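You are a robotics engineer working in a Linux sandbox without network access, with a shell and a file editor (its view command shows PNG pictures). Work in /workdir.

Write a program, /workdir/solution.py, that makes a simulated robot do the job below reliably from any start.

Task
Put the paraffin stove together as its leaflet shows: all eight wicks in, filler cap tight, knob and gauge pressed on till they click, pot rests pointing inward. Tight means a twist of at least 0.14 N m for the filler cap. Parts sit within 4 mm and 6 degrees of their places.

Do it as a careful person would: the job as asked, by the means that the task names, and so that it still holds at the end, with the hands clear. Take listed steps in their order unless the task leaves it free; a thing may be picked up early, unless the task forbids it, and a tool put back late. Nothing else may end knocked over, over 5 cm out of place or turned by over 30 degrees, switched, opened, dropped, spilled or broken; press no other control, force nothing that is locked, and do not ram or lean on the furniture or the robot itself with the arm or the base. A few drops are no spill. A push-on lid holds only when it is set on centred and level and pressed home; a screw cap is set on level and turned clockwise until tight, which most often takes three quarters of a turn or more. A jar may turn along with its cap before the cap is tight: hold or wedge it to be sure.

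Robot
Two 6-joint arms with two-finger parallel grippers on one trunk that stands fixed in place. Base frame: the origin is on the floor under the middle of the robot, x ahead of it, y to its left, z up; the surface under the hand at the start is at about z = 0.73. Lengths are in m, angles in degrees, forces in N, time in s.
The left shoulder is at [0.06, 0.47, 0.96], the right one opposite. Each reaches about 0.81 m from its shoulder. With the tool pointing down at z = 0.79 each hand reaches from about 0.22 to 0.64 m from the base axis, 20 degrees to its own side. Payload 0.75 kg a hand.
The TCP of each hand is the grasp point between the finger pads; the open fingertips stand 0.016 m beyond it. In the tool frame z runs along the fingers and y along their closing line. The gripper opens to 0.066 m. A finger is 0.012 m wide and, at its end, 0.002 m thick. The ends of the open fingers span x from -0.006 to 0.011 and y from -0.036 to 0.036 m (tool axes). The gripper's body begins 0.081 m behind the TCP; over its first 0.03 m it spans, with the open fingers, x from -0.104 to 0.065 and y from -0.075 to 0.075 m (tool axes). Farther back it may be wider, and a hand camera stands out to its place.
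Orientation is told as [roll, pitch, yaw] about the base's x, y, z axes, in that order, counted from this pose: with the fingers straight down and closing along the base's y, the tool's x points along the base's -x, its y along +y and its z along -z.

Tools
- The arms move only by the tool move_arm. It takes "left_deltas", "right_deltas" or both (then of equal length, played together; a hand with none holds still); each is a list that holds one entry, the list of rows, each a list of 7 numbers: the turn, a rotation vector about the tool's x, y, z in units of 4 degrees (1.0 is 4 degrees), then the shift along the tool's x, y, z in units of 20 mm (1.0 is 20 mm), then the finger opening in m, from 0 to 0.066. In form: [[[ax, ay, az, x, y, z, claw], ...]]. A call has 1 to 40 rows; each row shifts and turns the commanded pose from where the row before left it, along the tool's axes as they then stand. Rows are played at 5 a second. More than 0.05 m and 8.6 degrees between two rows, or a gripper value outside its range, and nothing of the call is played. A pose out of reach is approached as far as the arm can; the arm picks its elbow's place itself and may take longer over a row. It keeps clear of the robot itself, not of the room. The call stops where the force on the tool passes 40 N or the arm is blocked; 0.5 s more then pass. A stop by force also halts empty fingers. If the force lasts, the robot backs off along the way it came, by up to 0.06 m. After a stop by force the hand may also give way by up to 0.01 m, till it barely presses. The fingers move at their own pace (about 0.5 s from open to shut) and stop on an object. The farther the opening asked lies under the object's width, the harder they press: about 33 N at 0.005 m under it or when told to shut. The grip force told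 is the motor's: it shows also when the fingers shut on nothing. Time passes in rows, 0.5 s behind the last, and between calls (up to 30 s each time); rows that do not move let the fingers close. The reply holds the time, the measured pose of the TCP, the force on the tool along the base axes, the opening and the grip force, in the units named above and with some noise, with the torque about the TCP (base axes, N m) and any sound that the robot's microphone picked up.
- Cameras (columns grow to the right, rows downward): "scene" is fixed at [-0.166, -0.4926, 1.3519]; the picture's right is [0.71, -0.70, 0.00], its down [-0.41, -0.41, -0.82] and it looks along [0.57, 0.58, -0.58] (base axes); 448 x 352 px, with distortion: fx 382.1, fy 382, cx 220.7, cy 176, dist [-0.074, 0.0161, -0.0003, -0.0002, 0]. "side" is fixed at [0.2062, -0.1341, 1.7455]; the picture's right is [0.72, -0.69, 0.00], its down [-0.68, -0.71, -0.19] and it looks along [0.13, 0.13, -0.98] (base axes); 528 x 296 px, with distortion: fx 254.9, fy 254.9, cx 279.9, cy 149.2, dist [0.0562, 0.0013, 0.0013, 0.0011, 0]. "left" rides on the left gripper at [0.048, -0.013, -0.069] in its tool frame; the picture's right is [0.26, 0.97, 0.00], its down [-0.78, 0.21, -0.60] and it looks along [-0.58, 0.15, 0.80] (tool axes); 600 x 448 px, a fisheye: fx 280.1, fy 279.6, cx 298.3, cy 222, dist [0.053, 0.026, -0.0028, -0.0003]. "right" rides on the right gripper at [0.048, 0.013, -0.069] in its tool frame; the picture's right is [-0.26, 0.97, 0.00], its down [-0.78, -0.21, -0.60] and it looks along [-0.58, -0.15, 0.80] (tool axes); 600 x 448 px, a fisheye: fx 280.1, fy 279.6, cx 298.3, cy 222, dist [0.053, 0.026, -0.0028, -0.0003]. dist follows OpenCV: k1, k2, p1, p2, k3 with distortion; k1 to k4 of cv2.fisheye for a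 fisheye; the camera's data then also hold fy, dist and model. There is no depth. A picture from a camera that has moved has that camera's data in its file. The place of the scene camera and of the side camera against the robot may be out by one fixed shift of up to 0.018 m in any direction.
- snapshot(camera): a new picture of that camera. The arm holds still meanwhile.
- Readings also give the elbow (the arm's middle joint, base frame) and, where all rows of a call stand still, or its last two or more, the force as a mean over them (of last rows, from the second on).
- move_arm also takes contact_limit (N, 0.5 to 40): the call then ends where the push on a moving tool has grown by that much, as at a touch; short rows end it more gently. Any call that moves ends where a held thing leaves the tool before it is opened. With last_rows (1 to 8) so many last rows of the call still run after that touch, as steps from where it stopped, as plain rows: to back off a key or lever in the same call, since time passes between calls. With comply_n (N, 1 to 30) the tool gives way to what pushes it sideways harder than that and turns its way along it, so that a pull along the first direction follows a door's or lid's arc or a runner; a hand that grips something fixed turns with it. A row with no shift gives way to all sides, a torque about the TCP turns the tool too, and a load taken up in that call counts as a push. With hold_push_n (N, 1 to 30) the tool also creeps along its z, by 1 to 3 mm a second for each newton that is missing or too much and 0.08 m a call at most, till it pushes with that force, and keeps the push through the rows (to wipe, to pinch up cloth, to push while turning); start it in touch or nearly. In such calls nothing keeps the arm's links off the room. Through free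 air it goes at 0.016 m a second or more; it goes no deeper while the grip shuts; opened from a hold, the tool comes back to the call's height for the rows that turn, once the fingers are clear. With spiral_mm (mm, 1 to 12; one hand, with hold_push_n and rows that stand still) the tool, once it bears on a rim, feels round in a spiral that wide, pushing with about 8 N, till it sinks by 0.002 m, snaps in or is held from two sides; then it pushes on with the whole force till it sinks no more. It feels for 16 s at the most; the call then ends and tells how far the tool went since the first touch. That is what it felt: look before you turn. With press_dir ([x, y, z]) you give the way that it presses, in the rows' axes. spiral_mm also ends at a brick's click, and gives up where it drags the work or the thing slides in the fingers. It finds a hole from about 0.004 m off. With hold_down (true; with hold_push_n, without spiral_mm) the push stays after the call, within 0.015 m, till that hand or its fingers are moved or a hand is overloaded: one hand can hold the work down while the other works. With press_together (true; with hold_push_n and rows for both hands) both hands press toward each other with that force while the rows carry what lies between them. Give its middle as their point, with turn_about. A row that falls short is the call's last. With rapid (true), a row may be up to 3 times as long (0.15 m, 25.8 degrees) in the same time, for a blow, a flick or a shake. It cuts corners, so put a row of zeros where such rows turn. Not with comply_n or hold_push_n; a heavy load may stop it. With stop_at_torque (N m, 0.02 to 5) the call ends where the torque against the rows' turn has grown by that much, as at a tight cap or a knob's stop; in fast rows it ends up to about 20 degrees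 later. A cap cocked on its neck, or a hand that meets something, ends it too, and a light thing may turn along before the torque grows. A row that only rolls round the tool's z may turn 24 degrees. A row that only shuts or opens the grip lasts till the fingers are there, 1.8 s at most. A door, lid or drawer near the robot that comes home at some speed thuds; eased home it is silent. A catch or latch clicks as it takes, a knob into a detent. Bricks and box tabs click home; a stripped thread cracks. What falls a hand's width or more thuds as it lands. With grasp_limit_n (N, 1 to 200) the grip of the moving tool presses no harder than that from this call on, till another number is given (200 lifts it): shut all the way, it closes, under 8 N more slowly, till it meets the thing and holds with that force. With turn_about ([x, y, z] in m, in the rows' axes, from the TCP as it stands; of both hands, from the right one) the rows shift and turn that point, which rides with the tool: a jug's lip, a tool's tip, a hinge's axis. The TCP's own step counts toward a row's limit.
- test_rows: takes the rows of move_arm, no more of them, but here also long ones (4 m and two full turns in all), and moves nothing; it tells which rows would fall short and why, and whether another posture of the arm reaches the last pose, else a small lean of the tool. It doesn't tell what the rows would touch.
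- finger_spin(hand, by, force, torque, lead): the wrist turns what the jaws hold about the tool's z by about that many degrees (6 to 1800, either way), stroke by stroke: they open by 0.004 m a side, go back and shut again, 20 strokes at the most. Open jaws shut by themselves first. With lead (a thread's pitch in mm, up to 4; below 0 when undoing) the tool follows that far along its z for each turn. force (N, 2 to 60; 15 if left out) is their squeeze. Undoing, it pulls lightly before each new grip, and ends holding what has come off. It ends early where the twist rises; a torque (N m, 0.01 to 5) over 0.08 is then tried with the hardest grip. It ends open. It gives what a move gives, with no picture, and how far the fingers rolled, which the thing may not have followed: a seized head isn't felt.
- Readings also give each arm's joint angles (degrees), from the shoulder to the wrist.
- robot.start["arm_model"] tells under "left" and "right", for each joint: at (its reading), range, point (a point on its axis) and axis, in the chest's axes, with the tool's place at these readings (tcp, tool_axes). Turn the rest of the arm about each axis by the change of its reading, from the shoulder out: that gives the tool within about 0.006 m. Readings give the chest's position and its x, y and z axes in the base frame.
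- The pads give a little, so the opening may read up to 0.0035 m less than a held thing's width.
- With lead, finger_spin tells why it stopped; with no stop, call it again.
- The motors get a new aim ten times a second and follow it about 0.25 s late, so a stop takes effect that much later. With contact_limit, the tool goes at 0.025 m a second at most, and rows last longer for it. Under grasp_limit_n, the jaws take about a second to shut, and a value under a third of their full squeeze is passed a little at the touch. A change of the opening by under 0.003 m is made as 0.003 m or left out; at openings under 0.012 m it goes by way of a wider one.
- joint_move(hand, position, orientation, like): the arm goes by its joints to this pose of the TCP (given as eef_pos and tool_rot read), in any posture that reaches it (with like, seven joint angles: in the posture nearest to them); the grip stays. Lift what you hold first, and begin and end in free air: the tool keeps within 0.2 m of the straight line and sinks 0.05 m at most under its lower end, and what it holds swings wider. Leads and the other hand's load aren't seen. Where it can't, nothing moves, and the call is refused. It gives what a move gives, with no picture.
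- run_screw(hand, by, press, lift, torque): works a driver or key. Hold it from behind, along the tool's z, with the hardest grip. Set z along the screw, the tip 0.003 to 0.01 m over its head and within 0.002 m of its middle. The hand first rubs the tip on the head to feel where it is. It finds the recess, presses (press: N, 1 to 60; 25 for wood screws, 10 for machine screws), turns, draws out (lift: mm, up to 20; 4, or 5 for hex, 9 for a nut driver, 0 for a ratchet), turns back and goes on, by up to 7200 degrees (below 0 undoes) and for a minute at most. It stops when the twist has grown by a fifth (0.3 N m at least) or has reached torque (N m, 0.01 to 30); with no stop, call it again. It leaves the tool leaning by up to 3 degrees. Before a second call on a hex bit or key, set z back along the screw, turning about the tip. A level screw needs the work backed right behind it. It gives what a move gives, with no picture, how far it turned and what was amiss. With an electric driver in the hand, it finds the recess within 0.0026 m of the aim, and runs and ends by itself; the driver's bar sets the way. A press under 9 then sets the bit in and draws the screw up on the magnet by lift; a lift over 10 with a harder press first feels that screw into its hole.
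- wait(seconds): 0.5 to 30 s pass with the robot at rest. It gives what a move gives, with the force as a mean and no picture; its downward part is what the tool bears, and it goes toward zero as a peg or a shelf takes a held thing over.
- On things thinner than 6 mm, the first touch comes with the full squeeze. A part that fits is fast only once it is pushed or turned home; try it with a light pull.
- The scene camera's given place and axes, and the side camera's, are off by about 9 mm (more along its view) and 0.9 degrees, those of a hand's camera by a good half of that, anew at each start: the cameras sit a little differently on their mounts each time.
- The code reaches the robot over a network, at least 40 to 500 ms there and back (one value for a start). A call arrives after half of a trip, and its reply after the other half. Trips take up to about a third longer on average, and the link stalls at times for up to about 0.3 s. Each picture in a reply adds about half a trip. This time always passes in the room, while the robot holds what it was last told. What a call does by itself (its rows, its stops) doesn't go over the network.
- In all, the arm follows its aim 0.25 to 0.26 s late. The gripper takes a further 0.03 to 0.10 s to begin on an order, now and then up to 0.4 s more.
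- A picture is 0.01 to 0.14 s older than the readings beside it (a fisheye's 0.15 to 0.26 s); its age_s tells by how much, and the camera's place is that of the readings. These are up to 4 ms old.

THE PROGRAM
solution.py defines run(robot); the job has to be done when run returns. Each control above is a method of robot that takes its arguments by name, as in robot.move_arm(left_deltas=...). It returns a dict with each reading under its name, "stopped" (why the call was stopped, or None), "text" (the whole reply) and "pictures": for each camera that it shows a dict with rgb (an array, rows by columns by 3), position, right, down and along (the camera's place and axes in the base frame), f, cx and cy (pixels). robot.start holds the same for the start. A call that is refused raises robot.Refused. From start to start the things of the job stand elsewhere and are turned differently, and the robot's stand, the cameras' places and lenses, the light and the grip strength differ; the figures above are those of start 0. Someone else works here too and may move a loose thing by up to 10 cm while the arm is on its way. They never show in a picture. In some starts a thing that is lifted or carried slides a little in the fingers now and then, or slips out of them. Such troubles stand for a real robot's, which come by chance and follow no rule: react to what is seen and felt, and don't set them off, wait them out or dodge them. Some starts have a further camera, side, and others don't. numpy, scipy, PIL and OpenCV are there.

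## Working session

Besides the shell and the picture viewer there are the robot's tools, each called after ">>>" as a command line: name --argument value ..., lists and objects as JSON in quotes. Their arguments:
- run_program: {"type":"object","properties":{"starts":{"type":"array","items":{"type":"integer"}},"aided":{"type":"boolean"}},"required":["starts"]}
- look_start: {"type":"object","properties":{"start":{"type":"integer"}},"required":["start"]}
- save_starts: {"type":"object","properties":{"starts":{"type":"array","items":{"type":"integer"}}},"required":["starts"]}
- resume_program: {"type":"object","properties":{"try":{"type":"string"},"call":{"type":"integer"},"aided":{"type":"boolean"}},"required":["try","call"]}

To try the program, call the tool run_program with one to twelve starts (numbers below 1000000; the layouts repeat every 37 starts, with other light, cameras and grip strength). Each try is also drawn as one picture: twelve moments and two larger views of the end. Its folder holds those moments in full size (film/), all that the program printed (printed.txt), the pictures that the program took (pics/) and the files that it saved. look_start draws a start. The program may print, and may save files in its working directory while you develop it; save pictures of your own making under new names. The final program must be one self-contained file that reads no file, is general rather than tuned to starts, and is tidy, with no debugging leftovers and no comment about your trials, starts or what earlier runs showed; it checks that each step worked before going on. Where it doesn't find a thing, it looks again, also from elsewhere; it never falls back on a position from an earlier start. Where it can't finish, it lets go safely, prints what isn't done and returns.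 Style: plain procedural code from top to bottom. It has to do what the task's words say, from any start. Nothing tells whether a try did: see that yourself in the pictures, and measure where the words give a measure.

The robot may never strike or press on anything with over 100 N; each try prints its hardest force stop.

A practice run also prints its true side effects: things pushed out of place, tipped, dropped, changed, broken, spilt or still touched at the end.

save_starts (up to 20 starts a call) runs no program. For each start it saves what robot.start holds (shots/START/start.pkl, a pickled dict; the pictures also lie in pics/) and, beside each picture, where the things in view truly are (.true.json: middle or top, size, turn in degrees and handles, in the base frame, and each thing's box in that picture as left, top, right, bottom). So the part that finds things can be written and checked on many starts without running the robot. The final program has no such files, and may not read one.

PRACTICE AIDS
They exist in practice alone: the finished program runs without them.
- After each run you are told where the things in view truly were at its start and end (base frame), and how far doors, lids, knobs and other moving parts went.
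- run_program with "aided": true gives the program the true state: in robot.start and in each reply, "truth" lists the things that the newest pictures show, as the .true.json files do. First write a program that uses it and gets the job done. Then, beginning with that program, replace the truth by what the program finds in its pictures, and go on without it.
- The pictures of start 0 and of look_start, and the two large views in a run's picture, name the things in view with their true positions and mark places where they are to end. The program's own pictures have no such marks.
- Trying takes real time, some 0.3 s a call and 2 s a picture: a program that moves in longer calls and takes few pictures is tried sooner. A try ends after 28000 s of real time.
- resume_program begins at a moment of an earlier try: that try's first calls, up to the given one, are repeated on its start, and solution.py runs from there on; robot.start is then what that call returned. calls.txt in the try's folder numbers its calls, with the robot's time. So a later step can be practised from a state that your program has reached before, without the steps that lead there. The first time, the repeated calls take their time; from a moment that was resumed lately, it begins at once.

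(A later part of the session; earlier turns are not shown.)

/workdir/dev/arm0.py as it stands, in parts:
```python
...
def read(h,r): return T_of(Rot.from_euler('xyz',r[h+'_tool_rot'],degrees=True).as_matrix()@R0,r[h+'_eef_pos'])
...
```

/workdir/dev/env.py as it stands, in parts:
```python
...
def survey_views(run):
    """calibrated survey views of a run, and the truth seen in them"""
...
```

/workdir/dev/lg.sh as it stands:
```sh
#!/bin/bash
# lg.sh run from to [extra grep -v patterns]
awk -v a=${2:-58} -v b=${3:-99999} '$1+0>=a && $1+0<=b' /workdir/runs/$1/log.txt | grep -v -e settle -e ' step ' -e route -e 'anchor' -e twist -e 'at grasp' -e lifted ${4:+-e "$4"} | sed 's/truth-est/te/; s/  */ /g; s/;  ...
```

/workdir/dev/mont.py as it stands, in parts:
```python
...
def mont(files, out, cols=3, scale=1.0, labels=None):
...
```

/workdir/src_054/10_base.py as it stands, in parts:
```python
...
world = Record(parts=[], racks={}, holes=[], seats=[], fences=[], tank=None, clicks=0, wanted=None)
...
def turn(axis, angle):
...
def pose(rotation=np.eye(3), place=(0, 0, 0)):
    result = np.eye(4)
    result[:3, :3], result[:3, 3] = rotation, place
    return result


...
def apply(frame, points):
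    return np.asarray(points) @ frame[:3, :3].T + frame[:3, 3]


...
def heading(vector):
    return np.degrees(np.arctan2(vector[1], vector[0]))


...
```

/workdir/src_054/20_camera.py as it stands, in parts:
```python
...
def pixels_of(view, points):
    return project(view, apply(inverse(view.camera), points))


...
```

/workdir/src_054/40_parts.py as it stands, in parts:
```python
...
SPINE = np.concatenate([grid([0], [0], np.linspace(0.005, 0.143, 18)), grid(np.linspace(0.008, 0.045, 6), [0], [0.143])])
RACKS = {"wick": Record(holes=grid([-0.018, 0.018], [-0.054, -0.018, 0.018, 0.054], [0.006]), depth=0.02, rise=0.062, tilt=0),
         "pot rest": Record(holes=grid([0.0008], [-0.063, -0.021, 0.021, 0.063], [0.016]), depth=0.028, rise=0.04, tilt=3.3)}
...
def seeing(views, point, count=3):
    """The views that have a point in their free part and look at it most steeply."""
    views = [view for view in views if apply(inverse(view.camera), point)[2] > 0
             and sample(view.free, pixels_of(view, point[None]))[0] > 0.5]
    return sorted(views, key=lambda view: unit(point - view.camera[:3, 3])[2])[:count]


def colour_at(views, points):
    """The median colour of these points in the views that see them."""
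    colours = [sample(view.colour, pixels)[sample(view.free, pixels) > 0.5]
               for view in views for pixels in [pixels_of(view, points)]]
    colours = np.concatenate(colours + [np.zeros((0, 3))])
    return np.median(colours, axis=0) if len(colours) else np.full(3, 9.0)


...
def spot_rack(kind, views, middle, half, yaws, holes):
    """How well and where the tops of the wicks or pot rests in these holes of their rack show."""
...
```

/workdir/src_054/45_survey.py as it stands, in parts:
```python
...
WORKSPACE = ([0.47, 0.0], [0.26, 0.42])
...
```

>>> run_program --starts '[81,82,83,84,85,86,87,88,89,90,91,92]'

```text
start 81: the program ran to its end; ended at 1947 s after 1002 calls; force stops 0; side effects: none; picture: runs/054_start81/film.png
truly, at the start (base frame, m): stove tank middle [0.533, 0.001, 0.78], turned -93.0 degrees; stove wick middle [0.313, -0.135, 0.767], turned 17.0 degrees; stove wick middle [0.347, -0.124, 0.767], turned 17.0 degrees; stove wick middle [0.323, -0.169, 0.767], turned 17.0 degrees; stove wick middle [0.358, -0.159, 0.767], turned 17.0 degrees; stove wick middle [0.334, -0.204, 0.767], turned 17.0 degrees; stove wick middle [0.368, -0.193, 0.767], turned 17.0 degrees; stove wick middle [0.345, -0.238, 0.767], turned 17.0 degrees; stove wick middle [0.379, -0.228, 0.767], turned 17.0 degrees; inner sleeve middle [0.422, 0.161, 0.767], turned 3.0 degrees; outer sleeve middle [0.421, 0.258, 0.764], turned -15.0 degrees; heat shield middle [0.572, 0.196, 0.774], turned -78.0 degrees; flame spreader middle [0.292, 0.203, 0.743], turned -3.0 degrees; pot rest middle [0.504, -0.207, 0.819], turned -90.0 degrees; pot rest middle [0.546, -0.207, 0.819], turned -90.0 degrees; pot rest middle [0.588, -0.207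, 0.819], turned -90.0 degrees
truly, at the end (base frame, m): stove tank middle [0.4, 0.033, 0.78], turned -90.0 degrees; stove wick middle [0.368, 0.02, 0.817], turned 30.0 degrees; stove wick middle [0.431, 0.046, 0.817], turned -14.0 degrees; stove wick middle [0.368, 0.046, 0.817], turned -14.0 degrees; stove wick middle [0.431, 0.02, 0.817], turned 74.0 degrees; inner sleeve middle [0.4, 0.034, 0.859], turned 24.0 degrees; outer sleeve middle [0.4, 0.033, 0.856], turned -90.0 degrees; heat shield middle [0.399, 0.034, 0.866], turned -123.0 degrees; flame spreader middle [0.4, 0.035, 0.9], turned 58.0 degrees; pot rest middle [0.4, 0.094, 0.86], turned 90.0 degrees; pot rest middle [0.461, 0.033, 0.86], turned 0.0 degrees; pot rest middle [0.34, 0.033, 0.859], turned -180.0 degrees; pot rest middle [0.4, -0.027, 0.859], turned -90.0 degrees; filler cap middle [0.332, -0.035, 0.796], turned -50.0 degrees; wick knob middle [0.331, 0.101, 0.797], turned 78.0 degrees; fuel gauge middle [0.468, -0.034, 0.797], turned -96.0 degrees
The stove is put together.
calls 1002 clock 1947.4 cpu 92

start 82: the program ran to its end; ended at 1977 s after 1041 calls; force stops 0; side effects: none; picture: runs/054_start82/film.png
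truly, at the start (base frame, m): stove tank middle [0.531, 0.029, 0.78], turned -100.0 degrees; stove wick middle [0.313, -0.094, 0.767], turned 5.0 degrees; stove wick middle [0.348, -0.091, 0.767], turned 5.0 degrees; stove wick middle [0.316, -0.13, 0.767], turned 5.0 degrees; stove wick middle [0.352, -0.127, 0.767], turned 5.0 degrees; stove wick middle [0.319, -0.166, 0.767], turned 5.0 degrees; stove wick middle [0.355, -0.163, 0.767], turned 5.0 degrees; stove wick middle [0.322, -0.202, 0.767], turned 5.0 degrees; stove wick middle [0.358, -0.199, 0.767], turned 5.0 degrees; inner sleeve middle [0.298, 0.284, 0.767], turned -7.0 degrees; outer sleeve middle [0.456, 0.226, 0.764], turned 81.0 degrees; heat shield middle [0.6, 0.232, 0.774], turned 0.0 degrees; flame spreader middle [0.346, 0.206, 0.743], turned -1.0 degrees; pot rest middle [0.485, -0.226, 0.819], turned -73.0 degrees; pot rest middle [0.525, -0.214, 0.819], turned -73.0 degrees; pot rest middle [0.566, -0.202, 0.819], turned -73.0 degrees
truly, at the end (base frame, m): stove tank middle [0.4, 0.053, 0.78], turned -93.0 degrees; stove wick middle [0.431, 0.038, 0.817], turned 56.0 degrees; stove wick middle [0.432, 0.064, 0.817], turned 72.0 degrees; stove wick middle [0.369, 0.067, 0.817], turned 70.0 degrees; stove wick middle [0.415, 0.083, 0.817], turned 74.0 degrees; inner sleeve middle [0.4, 0.054, 0.859], turned -69.0 degrees; outer sleeve middle [0.399, 0.054, 0.856], turned 33.0 degrees; heat shield middle [0.4, 0.053, 0.866], turned -17.0 degrees; flame spreader middle [0.4, 0.054, 0.9], turned -79.0 degrees; pot rest middle [0.46, 0.05, 0.86], turned -2.0 degrees; pot rest middle [0.403, 0.113, 0.859], turned 87.0 degrees; pot rest middle [0.34, 0.056, 0.86], turned 177.0 degrees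; pot rest middle [0.398, -0.007, 0.86], turned -93.0 degrees; filler cap middle [0.329, -0.011, 0.796], turned 145.0 degrees; wick knob middle [0.335, 0.124, 0.797], turned 66.0 degrees; fuel gauge middle [0.465, -0.018, 0.797], turned -82.0 degrees
The stove is put together.
calls 1041 clock 1976.5 cpu 95

start 83: the program ran to its end; ended at 2813 s after 1322 calls; force stops 0; side effects: none; picture: runs/054_start83/film.png
truly, at the start (base frame, m): stove tank middle [0.585, -0.1, 0.78], turned -91.0 degrees; stove wick middle [0.402, -0.149, 0.767], turned 1.0 degrees; stove wick middle [0.438, -0.148, 0.767], turned 1.0 degrees; stove wick middle [0.403, -0.185, 0.767], turned 1.0 degrees; stove wick middle [0.439, -0.184, 0.767], turned 1.0 degrees; stove wick middle [0.403, -0.221, 0.767], turned 1.0 degrees; stove wick middle [0.439, -0.22, 0.767], turned 1.0 degrees; stove wick middle [0.404, -0.257, 0.767], turned 1.0 degrees; stove wick middle [0.44, -0.256, 0.767], turned 1.0 degrees; inner sleeve middle [0.37, 0.174, 0.767], turned -5.0 degrees; outer sleeve middle [0.481, 0.124, 0.764], turned 69.0 degrees; heat shield middle [0.633, 0.122, 0.774], turned 21.0 degrees; flame spreader middle [0.367, 0.021, 0.743], turned -103.0 degrees; pot rest middle [0.514, -0.279, 0.819], turned -98.0 degrees; pot rest middle [0.556, -0.284, 0.819], turned -98.0 degrees; pot rest middle [0.597, -0.29, 0.819], turned -98.0 degrees
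truly, at the end (base frame, m): stove tank middle [0.39, 0.025, 0.78], turned -96.0 degrees; stove wick middle [0.399, -0.009, 0.817], turned 10.0 degrees; stove wick middle [0.406, 0.054, 0.817], turned 67.0 degrees; inner sleeve middle [0.39, 0.025, 0.859], turned -10.0 degrees; outer sleeve middle [0.39, 0.023, 0.856], turned 107.0 degrees; heat shield middle [0.39, 0.026, 0.866], turned -1.0 degrees; flame spreader middle [0.389, 0.025, 0.9], turned 39.0 degrees; pot rest middle [0.397, 0.085, 0.86], turned 84.0 degrees; pot rest middle [0.45, 0.018, 0.86], turned -7.0 degrees; pot rest middle [0.33, 0.031, 0.86], turned 174.0 degrees; pot rest middle [0.384, -0.035, 0.859], turned -96.0 degrees; filler cap middle [0.315, -0.036, 0.796], turned -34.0 degrees; wick knob middle [0.33, 0.1, 0.797], turned 153.0 degrees; fuel gauge middle [0.45, -0.051, 0.797], turned -21.0 degrees; cloves pot middle [0.37, 0.389, 0.758], turned -90.0 degrees; pepper pot middle [0.37, 0.451, 0.758], turned -90.0 degrees
Trying again: the tank is not where it was slid to.
Trying again: the tank is not where it was.
Trying again: the tank is not where it was.
Trying again: the tank is not where it was.
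Trying again: the tank is not where it was slid to.
The stove is put together.
calls 1322 clock 2813.1 cpu 149

start 84: the program ran to its end; ended at 2364 s after 1215 calls; force stops 0; side effects: none; picture: runs/054_start84/film.png
truly, at the start (base frame, m): stove tank middle [0.584, 0.047, 0.78], turned -98.0 degrees; stove wick middle [0.408, -0.144, 0.767], turned -18.0 degrees; stove wick middle [0.442, -0.155, 0.767], turned -18.0 degrees; stove wick middle [0.397, -0.178, 0.767], turned -18.0 degrees; stove wick middle [0.431, -0.189, 0.767], turned -18.0 degrees; stove wick middle [0.385, -0.212, 0.767], turned -18.0 degrees; stove wick middle [0.42, -0.223, 0.767], turned -18.0 degrees; stove wick middle [0.374, -0.246, 0.767], turned -18.0 degrees; stove wick middle [0.409, -0.258, 0.767], turned -18.0 degrees; inner sleeve middle [0.331, 0.276, 0.767], turned 136.0 degrees; outer sleeve middle [0.446, 0.244, 0.764], turned -50.0 degrees; heat shield middle [0.635, 0.285, 0.774], turned -167.0 degrees; flame spreader middle [0.331, 0.182, 0.743], turned -7.0 degrees; pot rest middle [0.524, -0.211, 0.819], turned -85.0 degrees; pot rest middle [0.565, -0.207, 0.819], turned -85.0 degrees; pot rest middle [0.607, -0.204, 0.819], turned -85.0 degrees
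truly, at the end (base frame, m): stove tank middle [0.397, 0.034, 0.78], turned -82.0 degrees; inner sleeve middle [0.396, 0.034, 0.859], turned 160.0 degrees; outer sleeve middle [0.397, 0.034, 0.856], turned -116.0 degrees; heat shield middle [0.397, 0.033, 0.866], turned 156.0 degrees; flame spreader middle [0.396, 0.033, 0.9], turned 32.0 degrees; pot rest middle [0.457, 0.042, 0.86], turned 8.0 degrees; pot rest middle [0.388, 0.093, 0.859], turned 98.0 degrees; pot rest middle [0.405, -0.026, 0.859], turned -82.0 degrees; pot rest middle [0.337, 0.025, 0.86], turned -172.0 degrees; filler cap middle [0.339, -0.043, 0.796], turned 34.0 degrees; wick knob middle [0.32, 0.091, 0.797], turned 140.0 degrees; fuel gauge middle [0.474, -0.024, 0.797], turned 67.0 degrees; feed worm middle [0.365, -0.425, 0.75], turned -90.0 degrees; cloves pot middle [0.37, 0.489, 0.758], turned -90.0 degrees; grinding burr middle [0.365, -0.335, 0.737], turned -90.0 degrees; pepper pot middle [0.37, 0.551, 0.758], turned -90.0 degrees
Trying again: the pot rest is not where it was.
The stove is put together.
calls 1215 clock 2363.8 cpu 161

start 85: the program ran to its end; ended at 2328 s after 1174 calls; force stops 0; side effects: none; picture: runs/054_start85/film.png
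truly, at the start (base frame, m): stove tank middle [0.568, 0.052, 0.78], turned -91.0 degrees; stove wick middle [0.379, -0.057, 0.767], turned 3.0 degrees; stove wick middle [0.415, -0.055, 0.767], turned 3.0 degrees; stove wick middle [0.381, -0.093, 0.767], turned 3.0 degrees; stove wick middle [0.417, -0.091, 0.767], turned 3.0 degrees; stove wick middle [0.382, -0.129, 0.767], turned 3.0 degrees; stove wick middle [0.418, -0.127, 0.767], turned 3.0 degrees; stove wick middle [0.384, -0.165, 0.767], turned 3.0 degrees; stove wick middle [0.42, -0.163, 0.767], turned 3.0 degrees; inner sleeve middle [0.321, 0.31, 0.767], turned 40.0 degrees; outer sleeve middle [0.435, 0.24, 0.764], turned 3.0 degrees; heat shield middle [0.606, 0.274, 0.774], turned -20.0 degrees; flame spreader middle [0.32, 0.17, 0.743], turned 3.0 degrees; pot rest middle [0.479, -0.128, 0.819], turned -94.0 degrees; pot rest middle [0.521, -0.131, 0.819], turned -94.0 degrees; pot rest middle [0.563, -0.133, 0.819], turned -94.0 degrees
truly, at the end (base frame, m): stove tank middle [0.385, 0.087, 0.78], turned -82.0 degrees; stove wick middle [0.401, 0.057, 0.817], turned 20.0 degrees; stove wick middle [0.393, 0.119, 0.817], turned 99.0 degrees; inner sleeve middle [0.384, 0.086, 0.859], turned -29.0 degrees; outer sleeve middle [0.385, 0.087, 0.856], turned 10.0 degrees; heat shield middle [0.385, 0.087, 0.866], turned -72.0 degrees; flame spreader middle [0.384, 0.086, 0.9], turned -3.0 degrees; pot rest middle [0.376, 0.146, 0.859], turned 98.0 degrees; pot rest middle [0.444, 0.094, 0.859], turned 8.0 degrees; pot rest middle [0.325, 0.078, 0.859], turned -172.0 degrees; pot rest middle [0.392, 0.027, 0.86], turned -82.0 degrees; filler cap middle [0.326, 0.01, 0.796], turned 65.0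 degrees; wick knob middle [0.308, 0.145, 0.797], turned -89.0 degrees; fuel gauge middle [0.461, 0.028, 0.797], turned -111.0 degrees; feed worm middle [0.365, -0.375, 0.75], turned -90.0 degrees; cloves pot middle [0.37, 0.539, 0.758], turned -90.0 degrees
Trying again: the inner sleeve is not where it was.
Trying again: the left arm was stopped: stopped in row 10 (left hand): the held thing left the tool; the commanded pose is now the measured one.
The stove is put together.
calls 1174 clock 2327.8 cpu 134

start 86: the program ran to its end; ended at 2107 s after 1123 calls; force stops 0; side effects: none; picture: runs/054_start86/film.png
truly, at the start (base frame, m): stove tank middle [0.511, 0.116, 0.78], turned 178.0 degrees; stove wick middle [0.368, -0.043, 0.767], turned -17.0 degrees; stove wick middle [0.402, -0.054, 0.767], turned -17.0 degrees; stove wick middle [0.357, -0.077, 0.767], turned -17.0 degrees; stove wick middle [0.392, -0.088, 0.767], turned -17.0 degrees; stove wick middle [0.347, -0.112, 0.767], turned -17.0 degrees; stove wick middle [0.381, -0.122, 0.767], turned -17.0 degrees; stove wick middle [0.336, -0.146, 0.767], turned -17.0 degrees; stove wick middle [0.37, -0.157, 0.767], turned -17.0 degrees; inner sleeve middle [0.29, 0.37, 0.767], turned -86.0 degrees; outer sleeve middle [0.419, 0.313, 0.764], turned 109.0 degrees; heat shield middle [0.584, 0.334, 0.774], turned 53.0 degrees; flame spreader middle [0.311, 0.196, 0.743], turned 11.0 degrees; pot rest middle [0.492, -0.071, 0.819], turned -99.0 degrees; pot rest middle [0.534, -0.078, 0.819], turned -99.0 degrees; pot rest middle [0.575, -0.085, 0.819], turned -99.0 degrees
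truly, at the end (base frame, m): stove tank middle [0.355, 0.106, 0.78], turned -178.0 degrees; stove wick middle [0.369, 0.075, 0.817], turned -5.0 degrees; stove wick middle [0.343, 0.074, 0.817], turned -30.0 degrees; stove wick middle [0.324, 0.091, 0.817], turned -18.0 degrees; stove wick middle [0.387, 0.094, 0.817], turned -14.0 degrees; stove wick middle [0.323, 0.118, 0.817], turned 30.0 degrees; stove wick middle [0.386, 0.12, 0.817], turned 6.0 degrees; stove wick middle [0.341, 0.136, 0.817], turned -47.0 degrees; stove wick middle [0.367, 0.138, 0.817], turned -1.0 degrees; inner sleeve middle [0.355, 0.106, 0.859], turned -147.0 degrees; outer sleeve middle [0.355, 0.106, 0.856], turned 82.0 degrees; heat shield middle [0.354, 0.107, 0.866], turned 27.0 degrees; flame spreader middle [0.355, 0.106, 0.9], turned 1.0 degrees; pot rest middle [0.352, 0.167, 0.86], turned 92.0 degrees; pot rest middle [0.415, 0.108, 0.86], turned 2.0 degrees; pot rest middle [0.295, 0.103, 0.859], turned -178.0 degrees
Trying again: the left arm was stopped: stopped in row 7 (left hand): the held thing left the tool; the commanded pose is now the measured one.
The stove is put together.
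calls 1123 clock 2107.2 cpu 110

start 87: the program ran to its end; ended at 1956 s after 986 calls; force stops 0; side effects: none; picture: runs/054_start87/film.png
truly, at the start (base frame, m): stove tank middle [0.507, 0.043, 0.78], turned 180.0 degrees; stove wick middle [0.303, -0.141, 0.767], turned 18.0 degrees; stove wick middle [0.337, -0.13, 0.767], turned 18.0 degrees; stove wick middle [0.314, -0.175, 0.767], turned 18.0 degrees; stove wick middle [0.348, -0.164, 0.767], turned 18.0 degrees; stove wick middle [0.325, -0.209, 0.767], turned 18.0 degrees; stove wick middle [0.359, -0.198, 0.767], turned 18.0 degrees; stove wick middle [0.336, -0.244, 0.767], turned 18.0 degrees; stove wick middle [0.37, -0.233, 0.767], turned 18.0 degrees; inner sleeve middle [0.331, 0.282, 0.767], turned 14.0 degrees; outer sleeve middle [0.43, 0.255, 0.764], turned 0.0 degrees; heat shield middle [0.573, 0.247, 0.774], turned 117.0 degrees; flame spreader middle [0.329, 0.2, 0.743], turned -81.0 degrees; pot rest middle [0.487, -0.153, 0.819], turned -99.0 degrees; pot rest middle [0.528, -0.16, 0.819], turned -99.0 degrees; pot rest middle [0.57, -0.166, 0.819], turned -99.0 degrees
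truly, at the end (base frame, m): stove tank middle [0.398, 0.044, 0.78], turned -174.0 degrees; stove wick middle [0.383, 0.074, 0.817], turned -26.0 degrees; stove wick middle [0.431, 0.034, 0.817], turned -31.0 degrees; inner sleeve middle [0.398, 0.044, 0.859], turned 49.0 degrees; outer sleeve middle [0.399, 0.043, 0.856], turned -70.0 degrees; heat shield middle [0.398, 0.043, 0.866], turned 63.0 degrees; flame spreader middle [0.398, 0.044, 0.9], turned -29.0 degrees; pot rest middle [0.393, 0.105, 0.86], turned 96.0 degrees; pot rest middle [0.458, 0.05, 0.86], turned 6.0 degrees; pot rest middle [0.338, 0.037, 0.86], turned -176.0 degrees; pot rest middle [0.404, -0.016, 0.859], turned -84.0 degrees; filler cap middle [0.324, 0.105, 0.796], turned -62.0 degrees; wick knob middle [0.46, 0.118, 0.797], turned -94.0 degrees; fuel gauge middle [0.337, -0.03, 0.797], turned -170.0 degrees; feed worm middle [0.315, -0.425, 0.75], turned -90.0 degrees; cloves pot middle [0.32, 0.489, 0.758], turned -90.0 degrees
The stove is put together.
calls 986 clock 1955.7 cpu 104

start 88: the program ran to its end; ended at 2122 s after 1137 calls; force stops 0; side effects: none; picture: runs/054_start88/film.png
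truly, at the start (base frame, m): stove tank middle [0.533, 0.116, 0.78], turned -100.0 degrees; stove wick middle [0.328, -0.021, 0.767], turned 3.0 degrees; stove wick middle [0.363, -0.019, 0.767], turned 3.0 degrees; stove wick middle [0.33, -0.057, 0.767], turned 3.0 degrees; stove wick middle [0.365, -0.055, 0.767], turned 3.0 degrees; stove wick middle [0.332, -0.093, 0.767], turned 3.0 degrees; stove wick middle [0.367, -0.091, 0.767], turned 3.0 degrees; stove wick middle [0.334, -0.129, 0.767], turned 3.0 degrees; stove wick middle [0.369, -0.127, 0.767], turned 3.0 degrees; inner sleeve middle [0.309, 0.346, 0.767], turned 98.0 degrees; outer sleeve middle [0.437, 0.334, 0.764], turned 83.0 degrees; heat shield middle [0.579, 0.327, 0.774], turned 11.0 degrees; flame spreader middle [0.317, 0.156, 0.743], turned -76.0 degrees; pot rest middle [0.456, -0.087, 0.819], turned -96.0 degrees; pot rest middle [0.498, -0.091, 0.819], turned -96.0 degrees; pot rest middle [0.54, -0.096, 0.819], turned -96.0 degrees
truly, at the end (base frame, m): stove tank middle [0.35, 0.128, 0.78], turned -92.0 degrees; stove wick middle [0.381, 0.141, 0.817], turned -33.0 degrees; stove wick middle [0.381, 0.115, 0.817], turned 12.0 degrees; stove wick middle [0.336, 0.097, 0.817], turned 15.0 degrees; stove wick middle [0.362, 0.097, 0.817], turned 29.0 degrees; stove wick middle [0.364, 0.159, 0.817], turned 28.0 degrees; stove wick middle [0.318, 0.116, 0.817], turned -18.0 degrees; stove wick middle [0.338, 0.16, 0.817], turned 74.0 degrees; stove wick middle [0.319, 0.142, 0.817], turned 43.0 degrees; inner sleeve middle [0.35, 0.129, 0.859], turned 80.0 degrees; outer sleeve middle [0.349, 0.129, 0.856], turned 96.0 degrees; heat shield middle [0.35, 0.129, 0.866], turned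 -37.0 degrees; flame spreader middle [0.35, 0.129, 0.9], turned -79.0 degrees; pot rest middle [0.352, 0.188, 0.86], turned 88.0 degrees; pot rest middle [0.29, 0.13, 0.86], turned 178.0 degrees; pot rest middle [0.41, 0.127, 0.859], turned -2.0 degrees
Trying again: the heat shield is not where it was.
The stove is put together.
calls 1137 clock 2121.7 cpu 102

start 89: the program ran to its end; ended at 2848 s after 1437 calls; force stops 0; side effects: ps rest2 on the floor; picture: runs/054_start89/film.png
truly, at the start (base frame, m): stove tank middle [0.605, 0.085, 0.78], turned -90.0 degrees; stove wick middle [0.437, -0.101, 0.767], turned -8.0 degrees; stove wick middle [0.473, -0.106, 0.767], turned -8.0 degrees; stove wick middle [0.432, -0.136, 0.767], turned -8.0 degrees; stove wick middle [0.468, -0.142, 0.767], turned -8.0 degrees; stove wick middle [0.427, -0.172, 0.767], turned -8.0 degrees; stove wick middle [0.462, -0.177, 0.767], turned -8.0 degrees; stove wick middle [0.422, -0.208, 0.767], turned -8.0 degrees; stove wick middle [0.457, -0.213, 0.767], turned -8.0 degrees; inner sleeve middle [0.397, 0.303, 0.767], turned 17.0 degrees; outer sleeve middle [0.489, 0.304, 0.764], turned 90.0 degrees; heat shield middle [0.742, 0.376, 0.774], turned -53.0 degrees; flame spreader middle [0.408, 0.097, 0.743], turned -73.0 degrees; pot rest middle [0.536, -0.096, 0.819], turned -84.0 degrees; pot rest middle [0.577, -0.092, 0.819], turned -84.0 degrees; pot rest middle [0.619, -0.088, 0.819], turned -84.0 degrees
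truly, at the end (base frame, m): stove tank middle [0.439, 0.089, 0.78], turned -82.0 degrees; stove wick middle [0.468, 0.106, 0.817], turned 52.0 degrees; stove wick middle [0.472, 0.08, 0.817], turned 92.0 degrees; stove wick middle [0.448, 0.121, 0.817], turned 55.0 degrees; stove wick middle [0.423, 0.118, 0.817], turned 75.0 degrees; inner sleeve middle [0.438, 0.089, 0.859], turned -22.0 degrees; outer sleeve middle [0.439, 0.089, 0.856], turned 38.0 degrees; heat shield middle [0.439, 0.09, 0.866], turned -118.0 degrees; flame spreader middle [0.438, 0.09, 0.9], turned -127.0 degrees; pot rest middle [0.499, 0.097, 0.86], turned 8.0 degrees; pot rest middle [0.431, 0.149, 0.86], turned 98.0 degrees; pot rest middle [-0.072, 0.658, 0.027], turned -62.0 degrees; pot rest middle [0.659, -0.086, 0.819], turned -84.0 degrees; filler cap middle [0.381, 0.013, 0.796], turned -64.0 degrees; wick knob middle [0.363, 0.147, 0.797], turned 79.0 degrees; fuel gauge middle [0.516, 0.031, 0.797], turned -152.0 degrees
Trying again: the left arm was stopped: stopped in row 8 (left hand): the held thing left the tool; the commanded pose is now the measured one.
Trying again: the pot rest is not where it was.
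Trying again: the pot rest is not where it was.
Trying again: the pot rest is not where it was.
Trying again: the pot rest is not where it was.
Trying again: the pot rest is not where it was.
Trying again: the pot rest is not where it was.
Gave up: the pot rest is not where it was.
Not fitted: pot rest, pot rest.
calls 1437 clock 2847.9 cpu 353

start 90: the program ran to its end; ended at 1993 s after 1053 calls; force stops 0; side effects: none; picture: runs/054_start90/film.png
truly, at the start (base frame, m): stove tank middle [0.537, 0.0, 0.78], turned -83.0 degrees; stove wick middle [0.291, -0.09, 0.767], turned -2.0 degrees; stove wick middle [0.327, -0.092, 0.767], turned -2.0 degrees; stove wick middle [0.29, -0.126, 0.767], turned -2.0 degrees; stove wick middle [0.326, -0.128, 0.767], turned -2.0 degrees; stove wick middle [0.289, -0.162, 0.767], turned -2.0 degrees; stove wick middle [0.325, -0.164, 0.767], turned -2.0 degrees; stove wick middle [0.288, -0.198, 0.767], turned -2.0 degrees; stove wick middle [0.323, -0.2, 0.767], turned -2.0 degrees; inner sleeve middle [0.314, 0.035, 0.767], turned 0.0 degrees; outer sleeve middle [0.423, 0.331, 0.764], turned 126.0 degrees; heat shield middle [0.631, 0.325, 0.774], turned 97.0 degrees; flame spreader middle [0.341, 0.184, 0.743], turned 9.0 degrees; pot rest middle [0.471, -0.219, 0.819], turned -80.0 degrees; pot rest middle [0.513, -0.212, 0.819], turned -80.0 degrees; pot rest middle [0.554, -0.205, 0.819], turned -80.0 degrees
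truly, at the end (base frame, m): stove tank middle [0.381, 0.055, 0.78], turned -83.0 degrees; stove wick middle [0.397, 0.026, 0.817], turned -55.0 degrees; stove wick middle [0.39, 0.087, 0.817], turned -37.0 degrees; inner sleeve middle [0.38, 0.055, 0.859], turned 8.0 degrees; outer sleeve middle [0.379, 0.055, 0.856], turned 102.0 degrees; heat shield middle [0.38, 0.055, 0.866], turned 73.0 degrees; flame spreader middle [0.38, 0.055, 0.9], turned 29.0 degrees; pot rest middle [0.441, 0.062, 0.86], turned 7.0 degrees; pot rest middle [0.373, 0.115, 0.86], turned 97.0 degrees; pot rest middle [0.321, 0.048, 0.86], turned -173.0 degrees; pot rest middle [0.387, -0.005, 0.859], turned -83.0 degrees; filler cap middle [0.321, -0.021, 0.796], turned 99.0 degrees; wick knob middle [0.305, 0.114, 0.797], turned 82.0 degrees; fuel gauge middle [0.456, -0.004, 0.797], turned 153.0 degrees; cloves pot middle [0.32, 0.489, 0.758], turned -90.0 degrees; feed worm middle [0.315, -0.425, 0.75], turned -90.0 degrees
The stove is put together.
calls 1053 clock 1993.0 cpu 86

start 91: the program ran to its end; ended at 2162 s after 1069 calls; force stops 0; side effects: none; picture: runs/054_start91/film.png
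truly, at the start (base frame, m): stove tank middle [0.464, 0.076, 0.78], turned 87.0 degrees; stove wick middle [0.398, -0.101, 0.767], turned -16.0 degrees; stove wick middle [0.433, -0.11, 0.767], turned -16.0 degrees; stove wick middle [0.388, -0.135, 0.767], turned -16.0 degrees; stove wick middle [0.423, -0.145, 0.767], turned -16.0 degrees; stove wick middle [0.379, -0.17, 0.767], turned -16.0 degrees; stove wick middle [0.413, -0.18, 0.767], turned -16.0 degrees; stove wick middle [0.369, -0.205, 0.767], turned -16.0 degrees; stove wick middle [0.404, -0.214, 0.767], turned -16.0 degrees; inner sleeve middle [0.262, 0.328, 0.767], turned -1.0 degrees; outer sleeve middle [0.412, 0.379, 0.764], turned -133.0 degrees; heat shield middle [0.611, 0.297, 0.774], turned 169.0 degrees; flame spreader middle [0.311, 0.245, 0.743], turned -13.0 degrees; pot rest middle [0.505, -0.133, 0.819], turned -75.0 degrees; pot rest middle [0.546, -0.121, 0.819], turned -75.0 degrees; pot rest middle [0.586, -0.11, 0.819], turned -75.0 degrees
truly, at the end (base frame, m): stove tank middle [0.334, 0.053, 0.78], turned 97.0 degrees; stove wick middle [0.304, 0.035, 0.817], turned -15.0 degrees; stove wick middle [0.301, 0.061, 0.817], turned 10.0 degrees; stove wick middle [0.351, 0.023, 0.817], turned -14.0 degrees; stove wick middle [0.367, 0.043, 0.817], turned 35.0 degrees; stove wick middle [0.317, 0.082, 0.817], turned 53.0 degrees; stove wick middle [0.343, 0.085, 0.817], turned -37.0 degrees; stove wick middle [0.364, 0.069, 0.817], turned 66.0 degrees; inner sleeve middle [0.334, 0.052, 0.859], turned -22.0 degrees; outer sleeve middle [0.334, 0.052, 0.856], turned -170.0 degrees; heat shield middle [0.334, 0.053, 0.866], turned 161.0 degrees; flame spreader middle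 [0.335, 0.051, 0.9], turned -21.0 degrees; pot rest middle [0.394, 0.06, 0.86], turned 8.0 degrees; pot rest middle [0.326, 0.112, 0.859], turned 97.0 degrees; pot rest middle [0.275, 0.045, 0.859], turned -173.0 degrees; pot rest middle [0.341, -0.008, 0.86], turned -83.0 degrees
The stove is put together.
calls 1069 clock 2161.5 cpu 92

start 92: the program ran to its end; ended at 2448 s after 1128 calls; force stops 0; side effects: none; picture: runs/054_start92/film.png
truly, at the start (base frame, m): stove tank middle [0.588, 0.062, 0.78], turned 93.0 degrees; stove wick middle [0.404, -0.05, 0.767], turned -11.0 degrees; stove wick middle [0.44, -0.056, 0.767], turned -11.0 degrees; stove wick middle [0.397, -0.085, 0.767], turned -11.0 degrees; stove wick middle [0.433, -0.092, 0.767], turned -11.0 degrees; stove wick middle [0.391, -0.12, 0.767], turned -11.0 degrees; stove wick middle [0.426, -0.127, 0.767], turned -11.0 degrees; stove wick middle [0.384, -0.156, 0.767], turned -11.0 degrees; stove wick middle [0.419, -0.162, 0.767], turned -11.0 degrees; inner sleeve middle [0.327, 0.134, 0.767], turned 20.0 degrees; outer sleeve middle [0.496, 0.249, 0.764], turned -7.0 degrees; heat shield middle [0.661, 0.266, 0.774], turned 27.0 degrees; flame spreader middle [0.372, 0.264, 0.743], turned -8.0 degrees; pot rest middle [0.574, -0.163, 0.819], turned -81.0 degrees; pot rest middle [0.615, -0.156, 0.819], turned -81.0 degrees; pot rest middle [0.657, -0.15, 0.819], turned -81.0 degrees
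truly, at the end (base frame, m): stove tank middle [0.394, 0.1, 0.78], turned 96.0 degrees; inner sleeve middle [0.395, 0.1, 0.859], turned -22.0 degrees; outer sleeve middle [0.393, 0.101, 0.856], turned 15.0 degrees; heat shield middle [0.394, 0.1, 0.866], turned 51.0 degrees; flame spreader middle [0.394, 0.1, 0.9], turned -29.0 degrees; pot rest middle [0.574, -0.163, 0.819], turned -81.0 degrees; pot rest middle [0.615, -0.156, 0.819], turned -81.0 degrees; pot rest middle [0.657, -0.15, 0.819], turned -81.0 degrees; pot rest middle [0.698, -0.143, 0.819], turned -81.0 degrees; filler cap middle [0.454, 0.175, 0.796], turned 62.0 degrees; wick knob middle [0.469, 0.04, 0.797], turned -63.0 degrees; fuel gauge middle [0.319, 0.16, 0.797], turned 157.0 degrees; feed worm middle [0.365, -0.375, 0.75], turned -90.0 degrees; cloves pot middle [0.37, 0.539, 0.758], turned -90.0 degrees; mill bridge middle [0.35, -0.525, 0.736], turned -90.0 degrees; grinding burr middle [0.365, -0.285, 0.737], turned -90.0 degrees
Trying again: the inner sleeve is not where it was.
Trying again: the pot rest is not where it was.
Trying again: the pot rest is not where it was.
Trying again: no hand can take the pot rest to its place.
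Trying again: no hand can take the pot rest to its place.
Trying again: no hand can take the pot rest to its place.
Trying again: no hand can take the pot rest to its place.
Trying again: no hand can take the pot rest to its place.
Gave up: no hand can take the pot rest to its place.
Not fitted: pot rest, pot rest, pot rest, pot rest.
calls 1128 clock 2448.0 cpu 322
```

```bash
cd /workdir; grep -e hop -e TROUBLE -e again -e haul -e pull runs/054_start92/log.txt | cut -c1-170 | tail -22; n=$(grep "hop pot rest" runs/054_start92/log.txt | head -1 | awk '{print $1}'); dev/lg.sh 054_start92 $n $((n+130)) | head -70
```

```text
 596 hop wick left cost 4.7 [0.    0.    0.054] lean 20 from [ 0.405 -0.049] to [0.386 0.067] goal [0.386 0.067]
 636 hop wick right cost 5.2 [0.    0.    0.054] lean 20 from [ 0.44  -0.058] to [0.366 0.083] goal [0.366 0.083]
 678 hop inner sleeve left cost 4.3 [0.    0.    0.058] lean 10 from [0.401 0.394] to [0.396 0.1  ] goal [0.396 0.1  ]
 704 hop outer sleeve left cost 4.2 [0.    0.043 0.061] lean 0 from [0.492 0.313] to [0.396 0.099] goal [0.396 0.099]
 727 hop heat shield left cost 4.3 [ 0.    -0.059  0.076] lean 10 from [0.661 0.266] to [0.395 0.1  ] goal [0.395 0.1  ]
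 753 hop flame spreader left cost 4.0 [0.    0.    0.019] lean 0 from [0.372 0.262] to [0.396 0.1  ] goal [0.396 0.1  ]
 778 hop pot rest right cost 11.3 [0.002 0.    0.134] lean 40 from [ 0.538 -0.2  ] to [0.313 0.09 ] goal [0.386 0.183]
 785 TROUBLE the pot rest is not where it was 
 819 hop pot rest right cost 11.5 [0.002 0.    0.134] lean 50 from [ 0.539 -0.199] to [0.312 0.091] goal [0.386 0.184]
 825 TROUBLE the pot rest is not where it was 
 873 again: pot rest [ 0.705 -0.168  0.744] [-0.027  0.045  0.999] False
 877 TROUBLE no hand can take the pot rest to its place 
 927 again: pot rest [ 0.704 -0.169  0.742] [-0.001  0.051  0.999] False
 929 TROUBLE no hand can take the pot rest to its place 
 979 again: pot rest [ 0.702 -0.166  0.742] [0.021 0.03  0.999] False
 981 TROUBLE no hand can take the pot rest to its place 
1015 again: pot rest [ 0.702 -0.168  0.743] [0.017 0.04  0.999] False
1017 TROUBLE no hand can take the pot rest to its place 
1065 again: pot rest [ 0.703 -0.169  0.742] [0.002 0.052 0.999] False
1067 TROUBLE no hand can take the pot rest to its place 
1117 again: pot rest [ 0.704 -0.169  0.742] [-0.003  0.052  0.999] False
1119 TROUBLE no hand can take the pot rest to its place 
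 778 hop pot rest right cost 11.3 [0.002 0. 0.134] lean 40 from [ 0.538 -0.2 ] to [0.313 0.09 ] goal [0.386 0.183]
 785 part pot rest 0.25/97 [ -0.1 -1.8 -0. 6.1 -13.5 -0. ] 
 785 TROUBLE the pot rest is not where it was 
 817 tank 0.65/1080 [-0.348 0.123 0.66 -0.109]
 817 part pot rest 0.55/188 [-0. -0.6 1.1 -8.5 -2.3 -0.1] 
 817 part pot rest 0.70/194 [-0.7 -0.6 -2.8 4.8 -0.3 -0.5] 
 817 part pot rest 0.63/191 [-0.8 -0.5 -3.4 4.8 0.1 -0.3] 
 817 part pot rest 0.29/105 [-0.9 -2.5 7.5 -2.1 -8.5 0. ] 
 817 part pot rest 0.26/128 [-0.2 -3.2 11.8 -1.5 -7.7 -0. ] 
 817 part pot rest 0.25/136 [ 1.5 -0.4 -1.5 -9.3 5.9 0.1] 
 817 part pot rest 0.24/142 [ -1.2 5.7 -20.5 -10.3 3.6 0.2] 
 817 seat pot rest 0.23/74 [ 0.6 -0.4 -0.3 -5.6 3.9 -0. ] 
 817 seat pot rest 0.26/88 [ 1.2 0.2 -1.9 5.7 14.2 -0.1] 
 817 seat pot rest 0.19/111 [-0.4 -0.9 -2.5 2.4 -0.1 -0.2] 
 817 seat pot rest 0.16/72 [-3.2 -0.9 -4.9 2.8 -3.6 0. ] 
 817 part pot rest 0.27/169 [ -8.5 -0.9 4.6 -3.3 -23.3 7.4] 
 817 part pot rest 0.35/146 [ 3.3 0.5 8.7 -0.6 2.3 -2.8] 
 817 part pot rest 0.25/155 [ 1.2 3.4 1.3 -16.9 -2.1 0.6] 
 817 part pot rest 0.36/194 [-2.3 2.1 -0. -2.4 -0.6 -0.1] 
 817 part pot rest 0.34/198 [ 0.5 9. -10. -13.4 6.8 -11.3] 
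 817 part pot rest 0.35/124 [-0.2 -1.3 -1.8 0.2 3.8 0.2] 
 819 hop pot rest right cost 11.5 [0.002 0. 0.134] lean 50 from [ 0.539 -0.199] to [0.312 0.091] goal [0.386 0.184]
 825 part pot rest 0.25/98 [ 0.5 -1.1 1.6 4.7 -12.8 -0. ] 
 825 TROUBLE the pot rest is not where it was 
 873 tank 0.63/1122 [-0.065 0.063 0.052 0.077]
 873 part pot rest 0.57/167 [ 0.7 -1.3 1. -7.8 0.3 -0. ] 
 873 part pot rest 0.87/225 [ 0.4 -0.2 0.3 4.5 -0.2 -0.6] 
 873 part pot rest 0.76/236 [ 1. 0.6 -0.5 3. 2.4 -0.1] 
 873 part pot rest 0.35/165 [-10.8 -1.3 -6.2 1.3 -26.1 -0.1] 
 873 part pot rest 0.20/107 [-0. 1. 2.8 -2.7 3.1 -0. ] 
 873 part pot rest 0.29/149 [ 0.4 2.7 0.1 -5.5 2.6 0. ] 
 873 seat pot rest 0.21/101 [-0.6 0.1 0.9 8.5 6.2 0.3] 
 873 seat pot rest 0.20/101 [ 1.2 0.3 1.9 -1.4 2.7 0. ] 
 873 seat pot rest 0.22/119 [ -2. 0.5 -14.6 -1.4 -1.1 -0. ] 
 873 seat pot rest 0.16/78 [ 0.2 3.2 8.3 -10.8 -6.8 -0.2] 
 873 part pot rest 0.28/174 [ -8. -3. -5.6 2.2 -21.6 -12.6] 
 873 part pot rest 0.31/106 [-1. 1.7 -9.4 -4.4 -0.3 -6.3] 
 873 part pot rest 0.29/211 [ -1.2 -12. -1.3 21.8 -4. -37.9] 
 873 part pot rest 0.29/173 [-0.1 0.3 2.9 -1. -0.9 -5. ] 
 873 part pot rest 0.39/160 [-0.2 -3.4 7.4 4. -0.3 -7.5] 
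 873 part pot rest 0.60/364 [ 0.6 0.4 -2.2 0.1 1.8 -4.2] 
 873 again: pot rest [ 0.705 -0.168 0.744] [-0.027 0.045 0.999] False
 877 TROUBLE no hand can take the pot rest to its place 
```

```bash
cd /workdir && dev/lg.sh 054_start83 58 330 "part wick" | grep -v "   part\|   load\|lowered\|width" | head -70
```

```text
 59 haul [ 0.589 -0.102 0.591 -0.002 0.391 0.001]
 59 hop heat shield left cost 5.6 [ 0. -0.059 0.076] lean 20 from [0.637 0.121] to [0.519 0.268] goal [0.519 0.268]
 61 part heat shield 0.89/148 [-0.003 -0. -0. 0.566 -0.685 -0.711] 
 68 load heat shield 0.87/100 [-0.7 0. 3.1 -3.5 -1.2 -1.2] 
 74 part heat shield 0.90/149 [ 0.001 -0. -0. 0.325 0.165 -0.268] 
 76 haul [ 0.589 -0.102 0.591 -0.002 0.391 0.001]
 76 hop outer sleeve left cost 4.0 [ 0. -0.043 0.061] lean 0 from [0.485 0.121] to [0.369 0.288] goal [0.369 0.288]
 78 part outer sleeve 0.84/114 [-0.001 -0. -0. 0.629 0.793 -0.353] 
 85 load outer sleeve 0.89/91 [ 0.245 0.117 -0.694 0.463 -0.189 0.007] 
 91 part outer sleeve 0.81/112 [ 0. -0. 0. -1.1 -0.6 -0.2] 
 93 haul [ 0.589 -0.102 0.591 -0.002 0.391 0.001]
 93 hop flame spreader right cost 4.9 [0. 0. 0.019] lean 0 from [0.37 0.018] to [ 0.329 -0.302] goal [ 0.329 -0.302]
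 96 part flame spreader 1.00/34 [-0. -0. 0. 1.5 1.5 -0. ] 
 104 load flame spreader 1.00/26 [-0.046 0.33 0.014 -0.383 0.096 -0.27 ] 
 110 part flame spreader 0.83/30 [-0. 0. 0. -4.6 1.5 -0.2] 
 112 haul [ 0.589 -0.102 0.591 -0.002 0.391 0.001]
 112 hop knob left cost 6.8 [0. 0. 0.011] lean 30 from [ 0.415 -0.095] to [0.459 0.168] goal [0.459 0.168]
 115 part knob 0.94/34 [-0. -0. -0. 0.1 -1.4 -0.1] 
 122 load knob 0.96/25 [-0.7 -1.2 0. 0.2 -0.1 -0.6] 
 128 part knob 0.83/30 [ 0. 0. -0. -1.7 -1.7 -0.2] 
 130 haul [ 0.589 -0.102 0.591 -0.002 0.391 0.001]
 130 pull left [ 0.589 -0.102] [0.001 0.05 ] [-0.084 0. 0.067] lean 40
 132 tank 0.65/66 [ 0.08 0.078 0.296 -0.433]
 136 pulled [-11.5 45.6 0.5] [ 5.6 -11.6 -4.6] 0.0237
 140 tank 0.68/84 [ 2.8 1.2 6.6 -0.3]
 142 haul [ 0.582 -0.059 0.568 -0.022 0.389 0.002]
 142 pull left [ 0.582 -0.059] [-0.014 0.037] [-0.084 0. 0.067] lean 32
 144 tank 0.75/85 [ 0.036 -0.24 -0.066 -0.353]
 148 pulled [-24.2 37.1 0.2] [ 8. -10.4 -4.3] 0.0237
 152 tank 0.16/19 [-2. 4.5 0. 0.2]
 152 TROUBLE the tank is not where it was slid to 
 186 tank 0.20/263 [ 7.3 14.1 -10.5 0.1]
 186 again: tank 0.50 [ 9. 56.4 12.2]
 186 tank 0.89/1326 [-1.3 -0.4 1.1 -0. ]
 186 part pot rest 0.67/193 [-0.4 -0.4 0.8 1.4 0.2 -0.6] 
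 186 part pot rest 0.84/165 [ 0.3 3.4 -2.4 -9.9 1.2 -0.5] 
 186 part pot rest 0.74/163 [ 0.3 3.7 -1.6 -3.2 -0.7 -0.3] 
 186 part pot rest 0.79/223 [ 2.3 -0.3 1.3 7. 4.3 -1.3] 
 186 part cap 0.73/95 [-0. 0. 0. -0.805 -0.039 0.846] 
 186 again: cap [0.315 0.137 0.731] [0. 0. 1.] [np.float64(0.73)]
 186 part gauge 0.88/199 [-0. 0. -0. -0.5 -1. -0. ] 
 186 again: gauge [ 0.341 -0.197 0.73 ] [0. 0. 1.] [np.float64(0.88)]
 186 part knob 0.90/163 [ 0. -0. -0. 0.979 0.122 -0.073] 
 186 again: knob [0.46 0.168 0.73 ] [-0. -0. 1.] [np.float64(0.9)]
 186 part inner sleeve 0.66/297 [-0. 0.002 -0. -0.226 -0.836 0.822] 
 186 again: inner sleeve [0.375 0.172 0.731] [0. 0. 1.] [np.float64(0.66)]
 186 part outer sleeve 0.52/347 [-0. 0. -0. 1.4 1.5 0.1] 
 186 again: outer sleeve [0.368 0.289 0.73 ] [0. 0. 1.] [np.float64(0.52)]
 186 part heat shield 0.77/676 [ 0. 0.002 -0. -0.905 -0.555 -0.245] 
 186 again: heat shield [0.519 0.268 0.73 ] [ 0. -0. 1.] [np.float64(0.77)]
 186 part flame spreader 0.92/143 [-0. -0. -0. -0.1 -0.4 -1.1] 
 186 again: flame spreader [ 0.324 -0.303 0.729] [-0. 0. 1.] [np.float64(0.92)]
 188 haul [ 0.569 -0.077 0.56 -0.008 0.391 0.006]
 188 pull left [ 0.569 -0.077] [-0.009 0.069] [-0.084 0. 0.067] lean 40
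 191 tank 0.44/56 [ 1.4 -2. 1.9 0.1]
 191 TROUBLE the tank is not where it was 
 241 tank 0.91/1231 [ 0.091 -0.137 -0.075 -0.261]
 241 part pot rest 0.76/170 [-1.1 1.4 -1. 0.1 -6.9 -0.4] 
 241 part pot rest 0.72/146 [-1.3 -2.9 3.4 1.8 0.3 -0.2] 
 241 part pot rest 0.78/176 [-0.9 -3.5 2.6 1. -0.3 -0.5] 
 241 part pot rest 0.75/187 [-2.1 -0.4 -0.3 0.7 0.4 -0. ] 
 241 part cap 0.80/135 [-0. 0. 0. 1.1 -0.7 0.9] 
 241 again: cap [0.314 0.137 0.731] [0. 0. 1.] [np.float64(0.8)]
 241 part gauge 0.98/227 [ 0. 0. -0. 0.1 -1.8 -0.8] 
 241 again: gauge [ 0.342 -0.197 0.729] [ 0. -0. 1.] [np.float64(0.98)]
 241 part knob 0.80/134 [ 0. -0. -0. -0.787 0.955 -0.452] 
 241 again: knob [0.46 0.167 0.73 ] [-0. -0. 1.] [np.float64(0.8)]
 241 part inner sleeve 0.72/424 [-0.001 0.002 0. 0.827 -0.117 0.984] 
 241 again: inner sleeve [0.375 0.172 0.731] [0. 0. 1.] [np.float64(0.72)]
 241 part outer sleeve 0.51/367 [-0.001 0.001 -0. -0.537 0.853 0.799] 
```

```bash
cd /workdir && grep -e racks -e calibration runs/054_start92/log.txt | cut -c1-300; cat > dev/t41.py <<'E'
exec(open('/workdir/dev/env.py').read())
run=sys.argv[1]
V=survey_views(run); w=world.old
m,rack=spot_rack('pot rest',V,*WORKSPACE,range(0,180,3),RACKS['pot rest'].holes); print(m,rack[:2,3],heading(rack[:,0]))
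posts = np.concatenate([RACKS["pot rest"].holes + [0.003, 0, height] for height in (0.05, 0.07, 0.09)])
ways = [rack @ pose(turn("z", yaw), (x, y, 0)) for yaw, x in ((0, 0), (180, 0.062)) for y in (0, -0.042, 0.042)]
for way in ways:
    c=np.array([colour_at(V, apply(way, [post]))[0] for post in posts]); print(way[:2,3],c.sum().round(2),c.round(1))
ims=[]
P=[p for p in w['parts'] if p.kind=='pot rest']
for v in seeing(V,apply(rack,[0,0,0.1]),6):
    im=np.ascontiguousarray(v.rgb[...,::-1]).copy()
    for q in P:
        for u in pixels_of(v,apply(q.pose,SPINE)): cv2.circle(im,tuple(u.round().astype(int).tolist()),1,(0,0,255),-1)
    ims.append(im)
mont(ims,'/workdir/v/m.jpg',3,1.0)
E
python3 dev/t41.py 054_start92
```

```text
  57 calibration [3.8 2.1 3.  2.7 2.2 1.4 1.9 1.5 1.3 1.1 1.1 1.3 0.9 1.6 1.3] (array([ 0.39992693, -0.04674679,  0.29433391, -1.65277572, -0.33672637,
  57 racks [0.66, 0.29]
0.2857042 [ 0.64 -0.17] 105.00000000000001
[ 0.64 -0.17] -8.99 [-0.1 -0.4 -1.1 -1.1 -0.2 -0.7 -1.1 -1.  -0.3 -0.9 -1.1 -1. ]
[ 0.68 -0.16] -6.25 [-0.1 -0.1 -0.4 -1.1 -0.1 -0.2 -0.7 -1.1 -0.2 -0.3 -0.9 -1.1]
[ 0.6  -0.18] -9.07 [-0.4 -1.1 -1.1 -0.2 -0.7 -1.1 -1.  -0.3 -0.9 -1.1 -1.  -0.2]
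[ 0.63 -0.11] -0.95 [-0.1 -0.1 -0.1 -0.1 -0.2 -0.2 -0.1  0.2 -0.2 -0.4 -0.2  0.4]
[ 0.67 -0.1 ] 0.7 [-0.1 -0.1 -0.1  0.4 -0.2 -0.1  0.2  0.4 -0.4 -0.2  0.4  0.4]
[ 0.59 -0.12] -2.0 [-0.1 -0.1 -0.1 -0.1 -0.1 -0.2 -0.2 -0.1 -0.3 -0.2 -0.4 -0.2]
```

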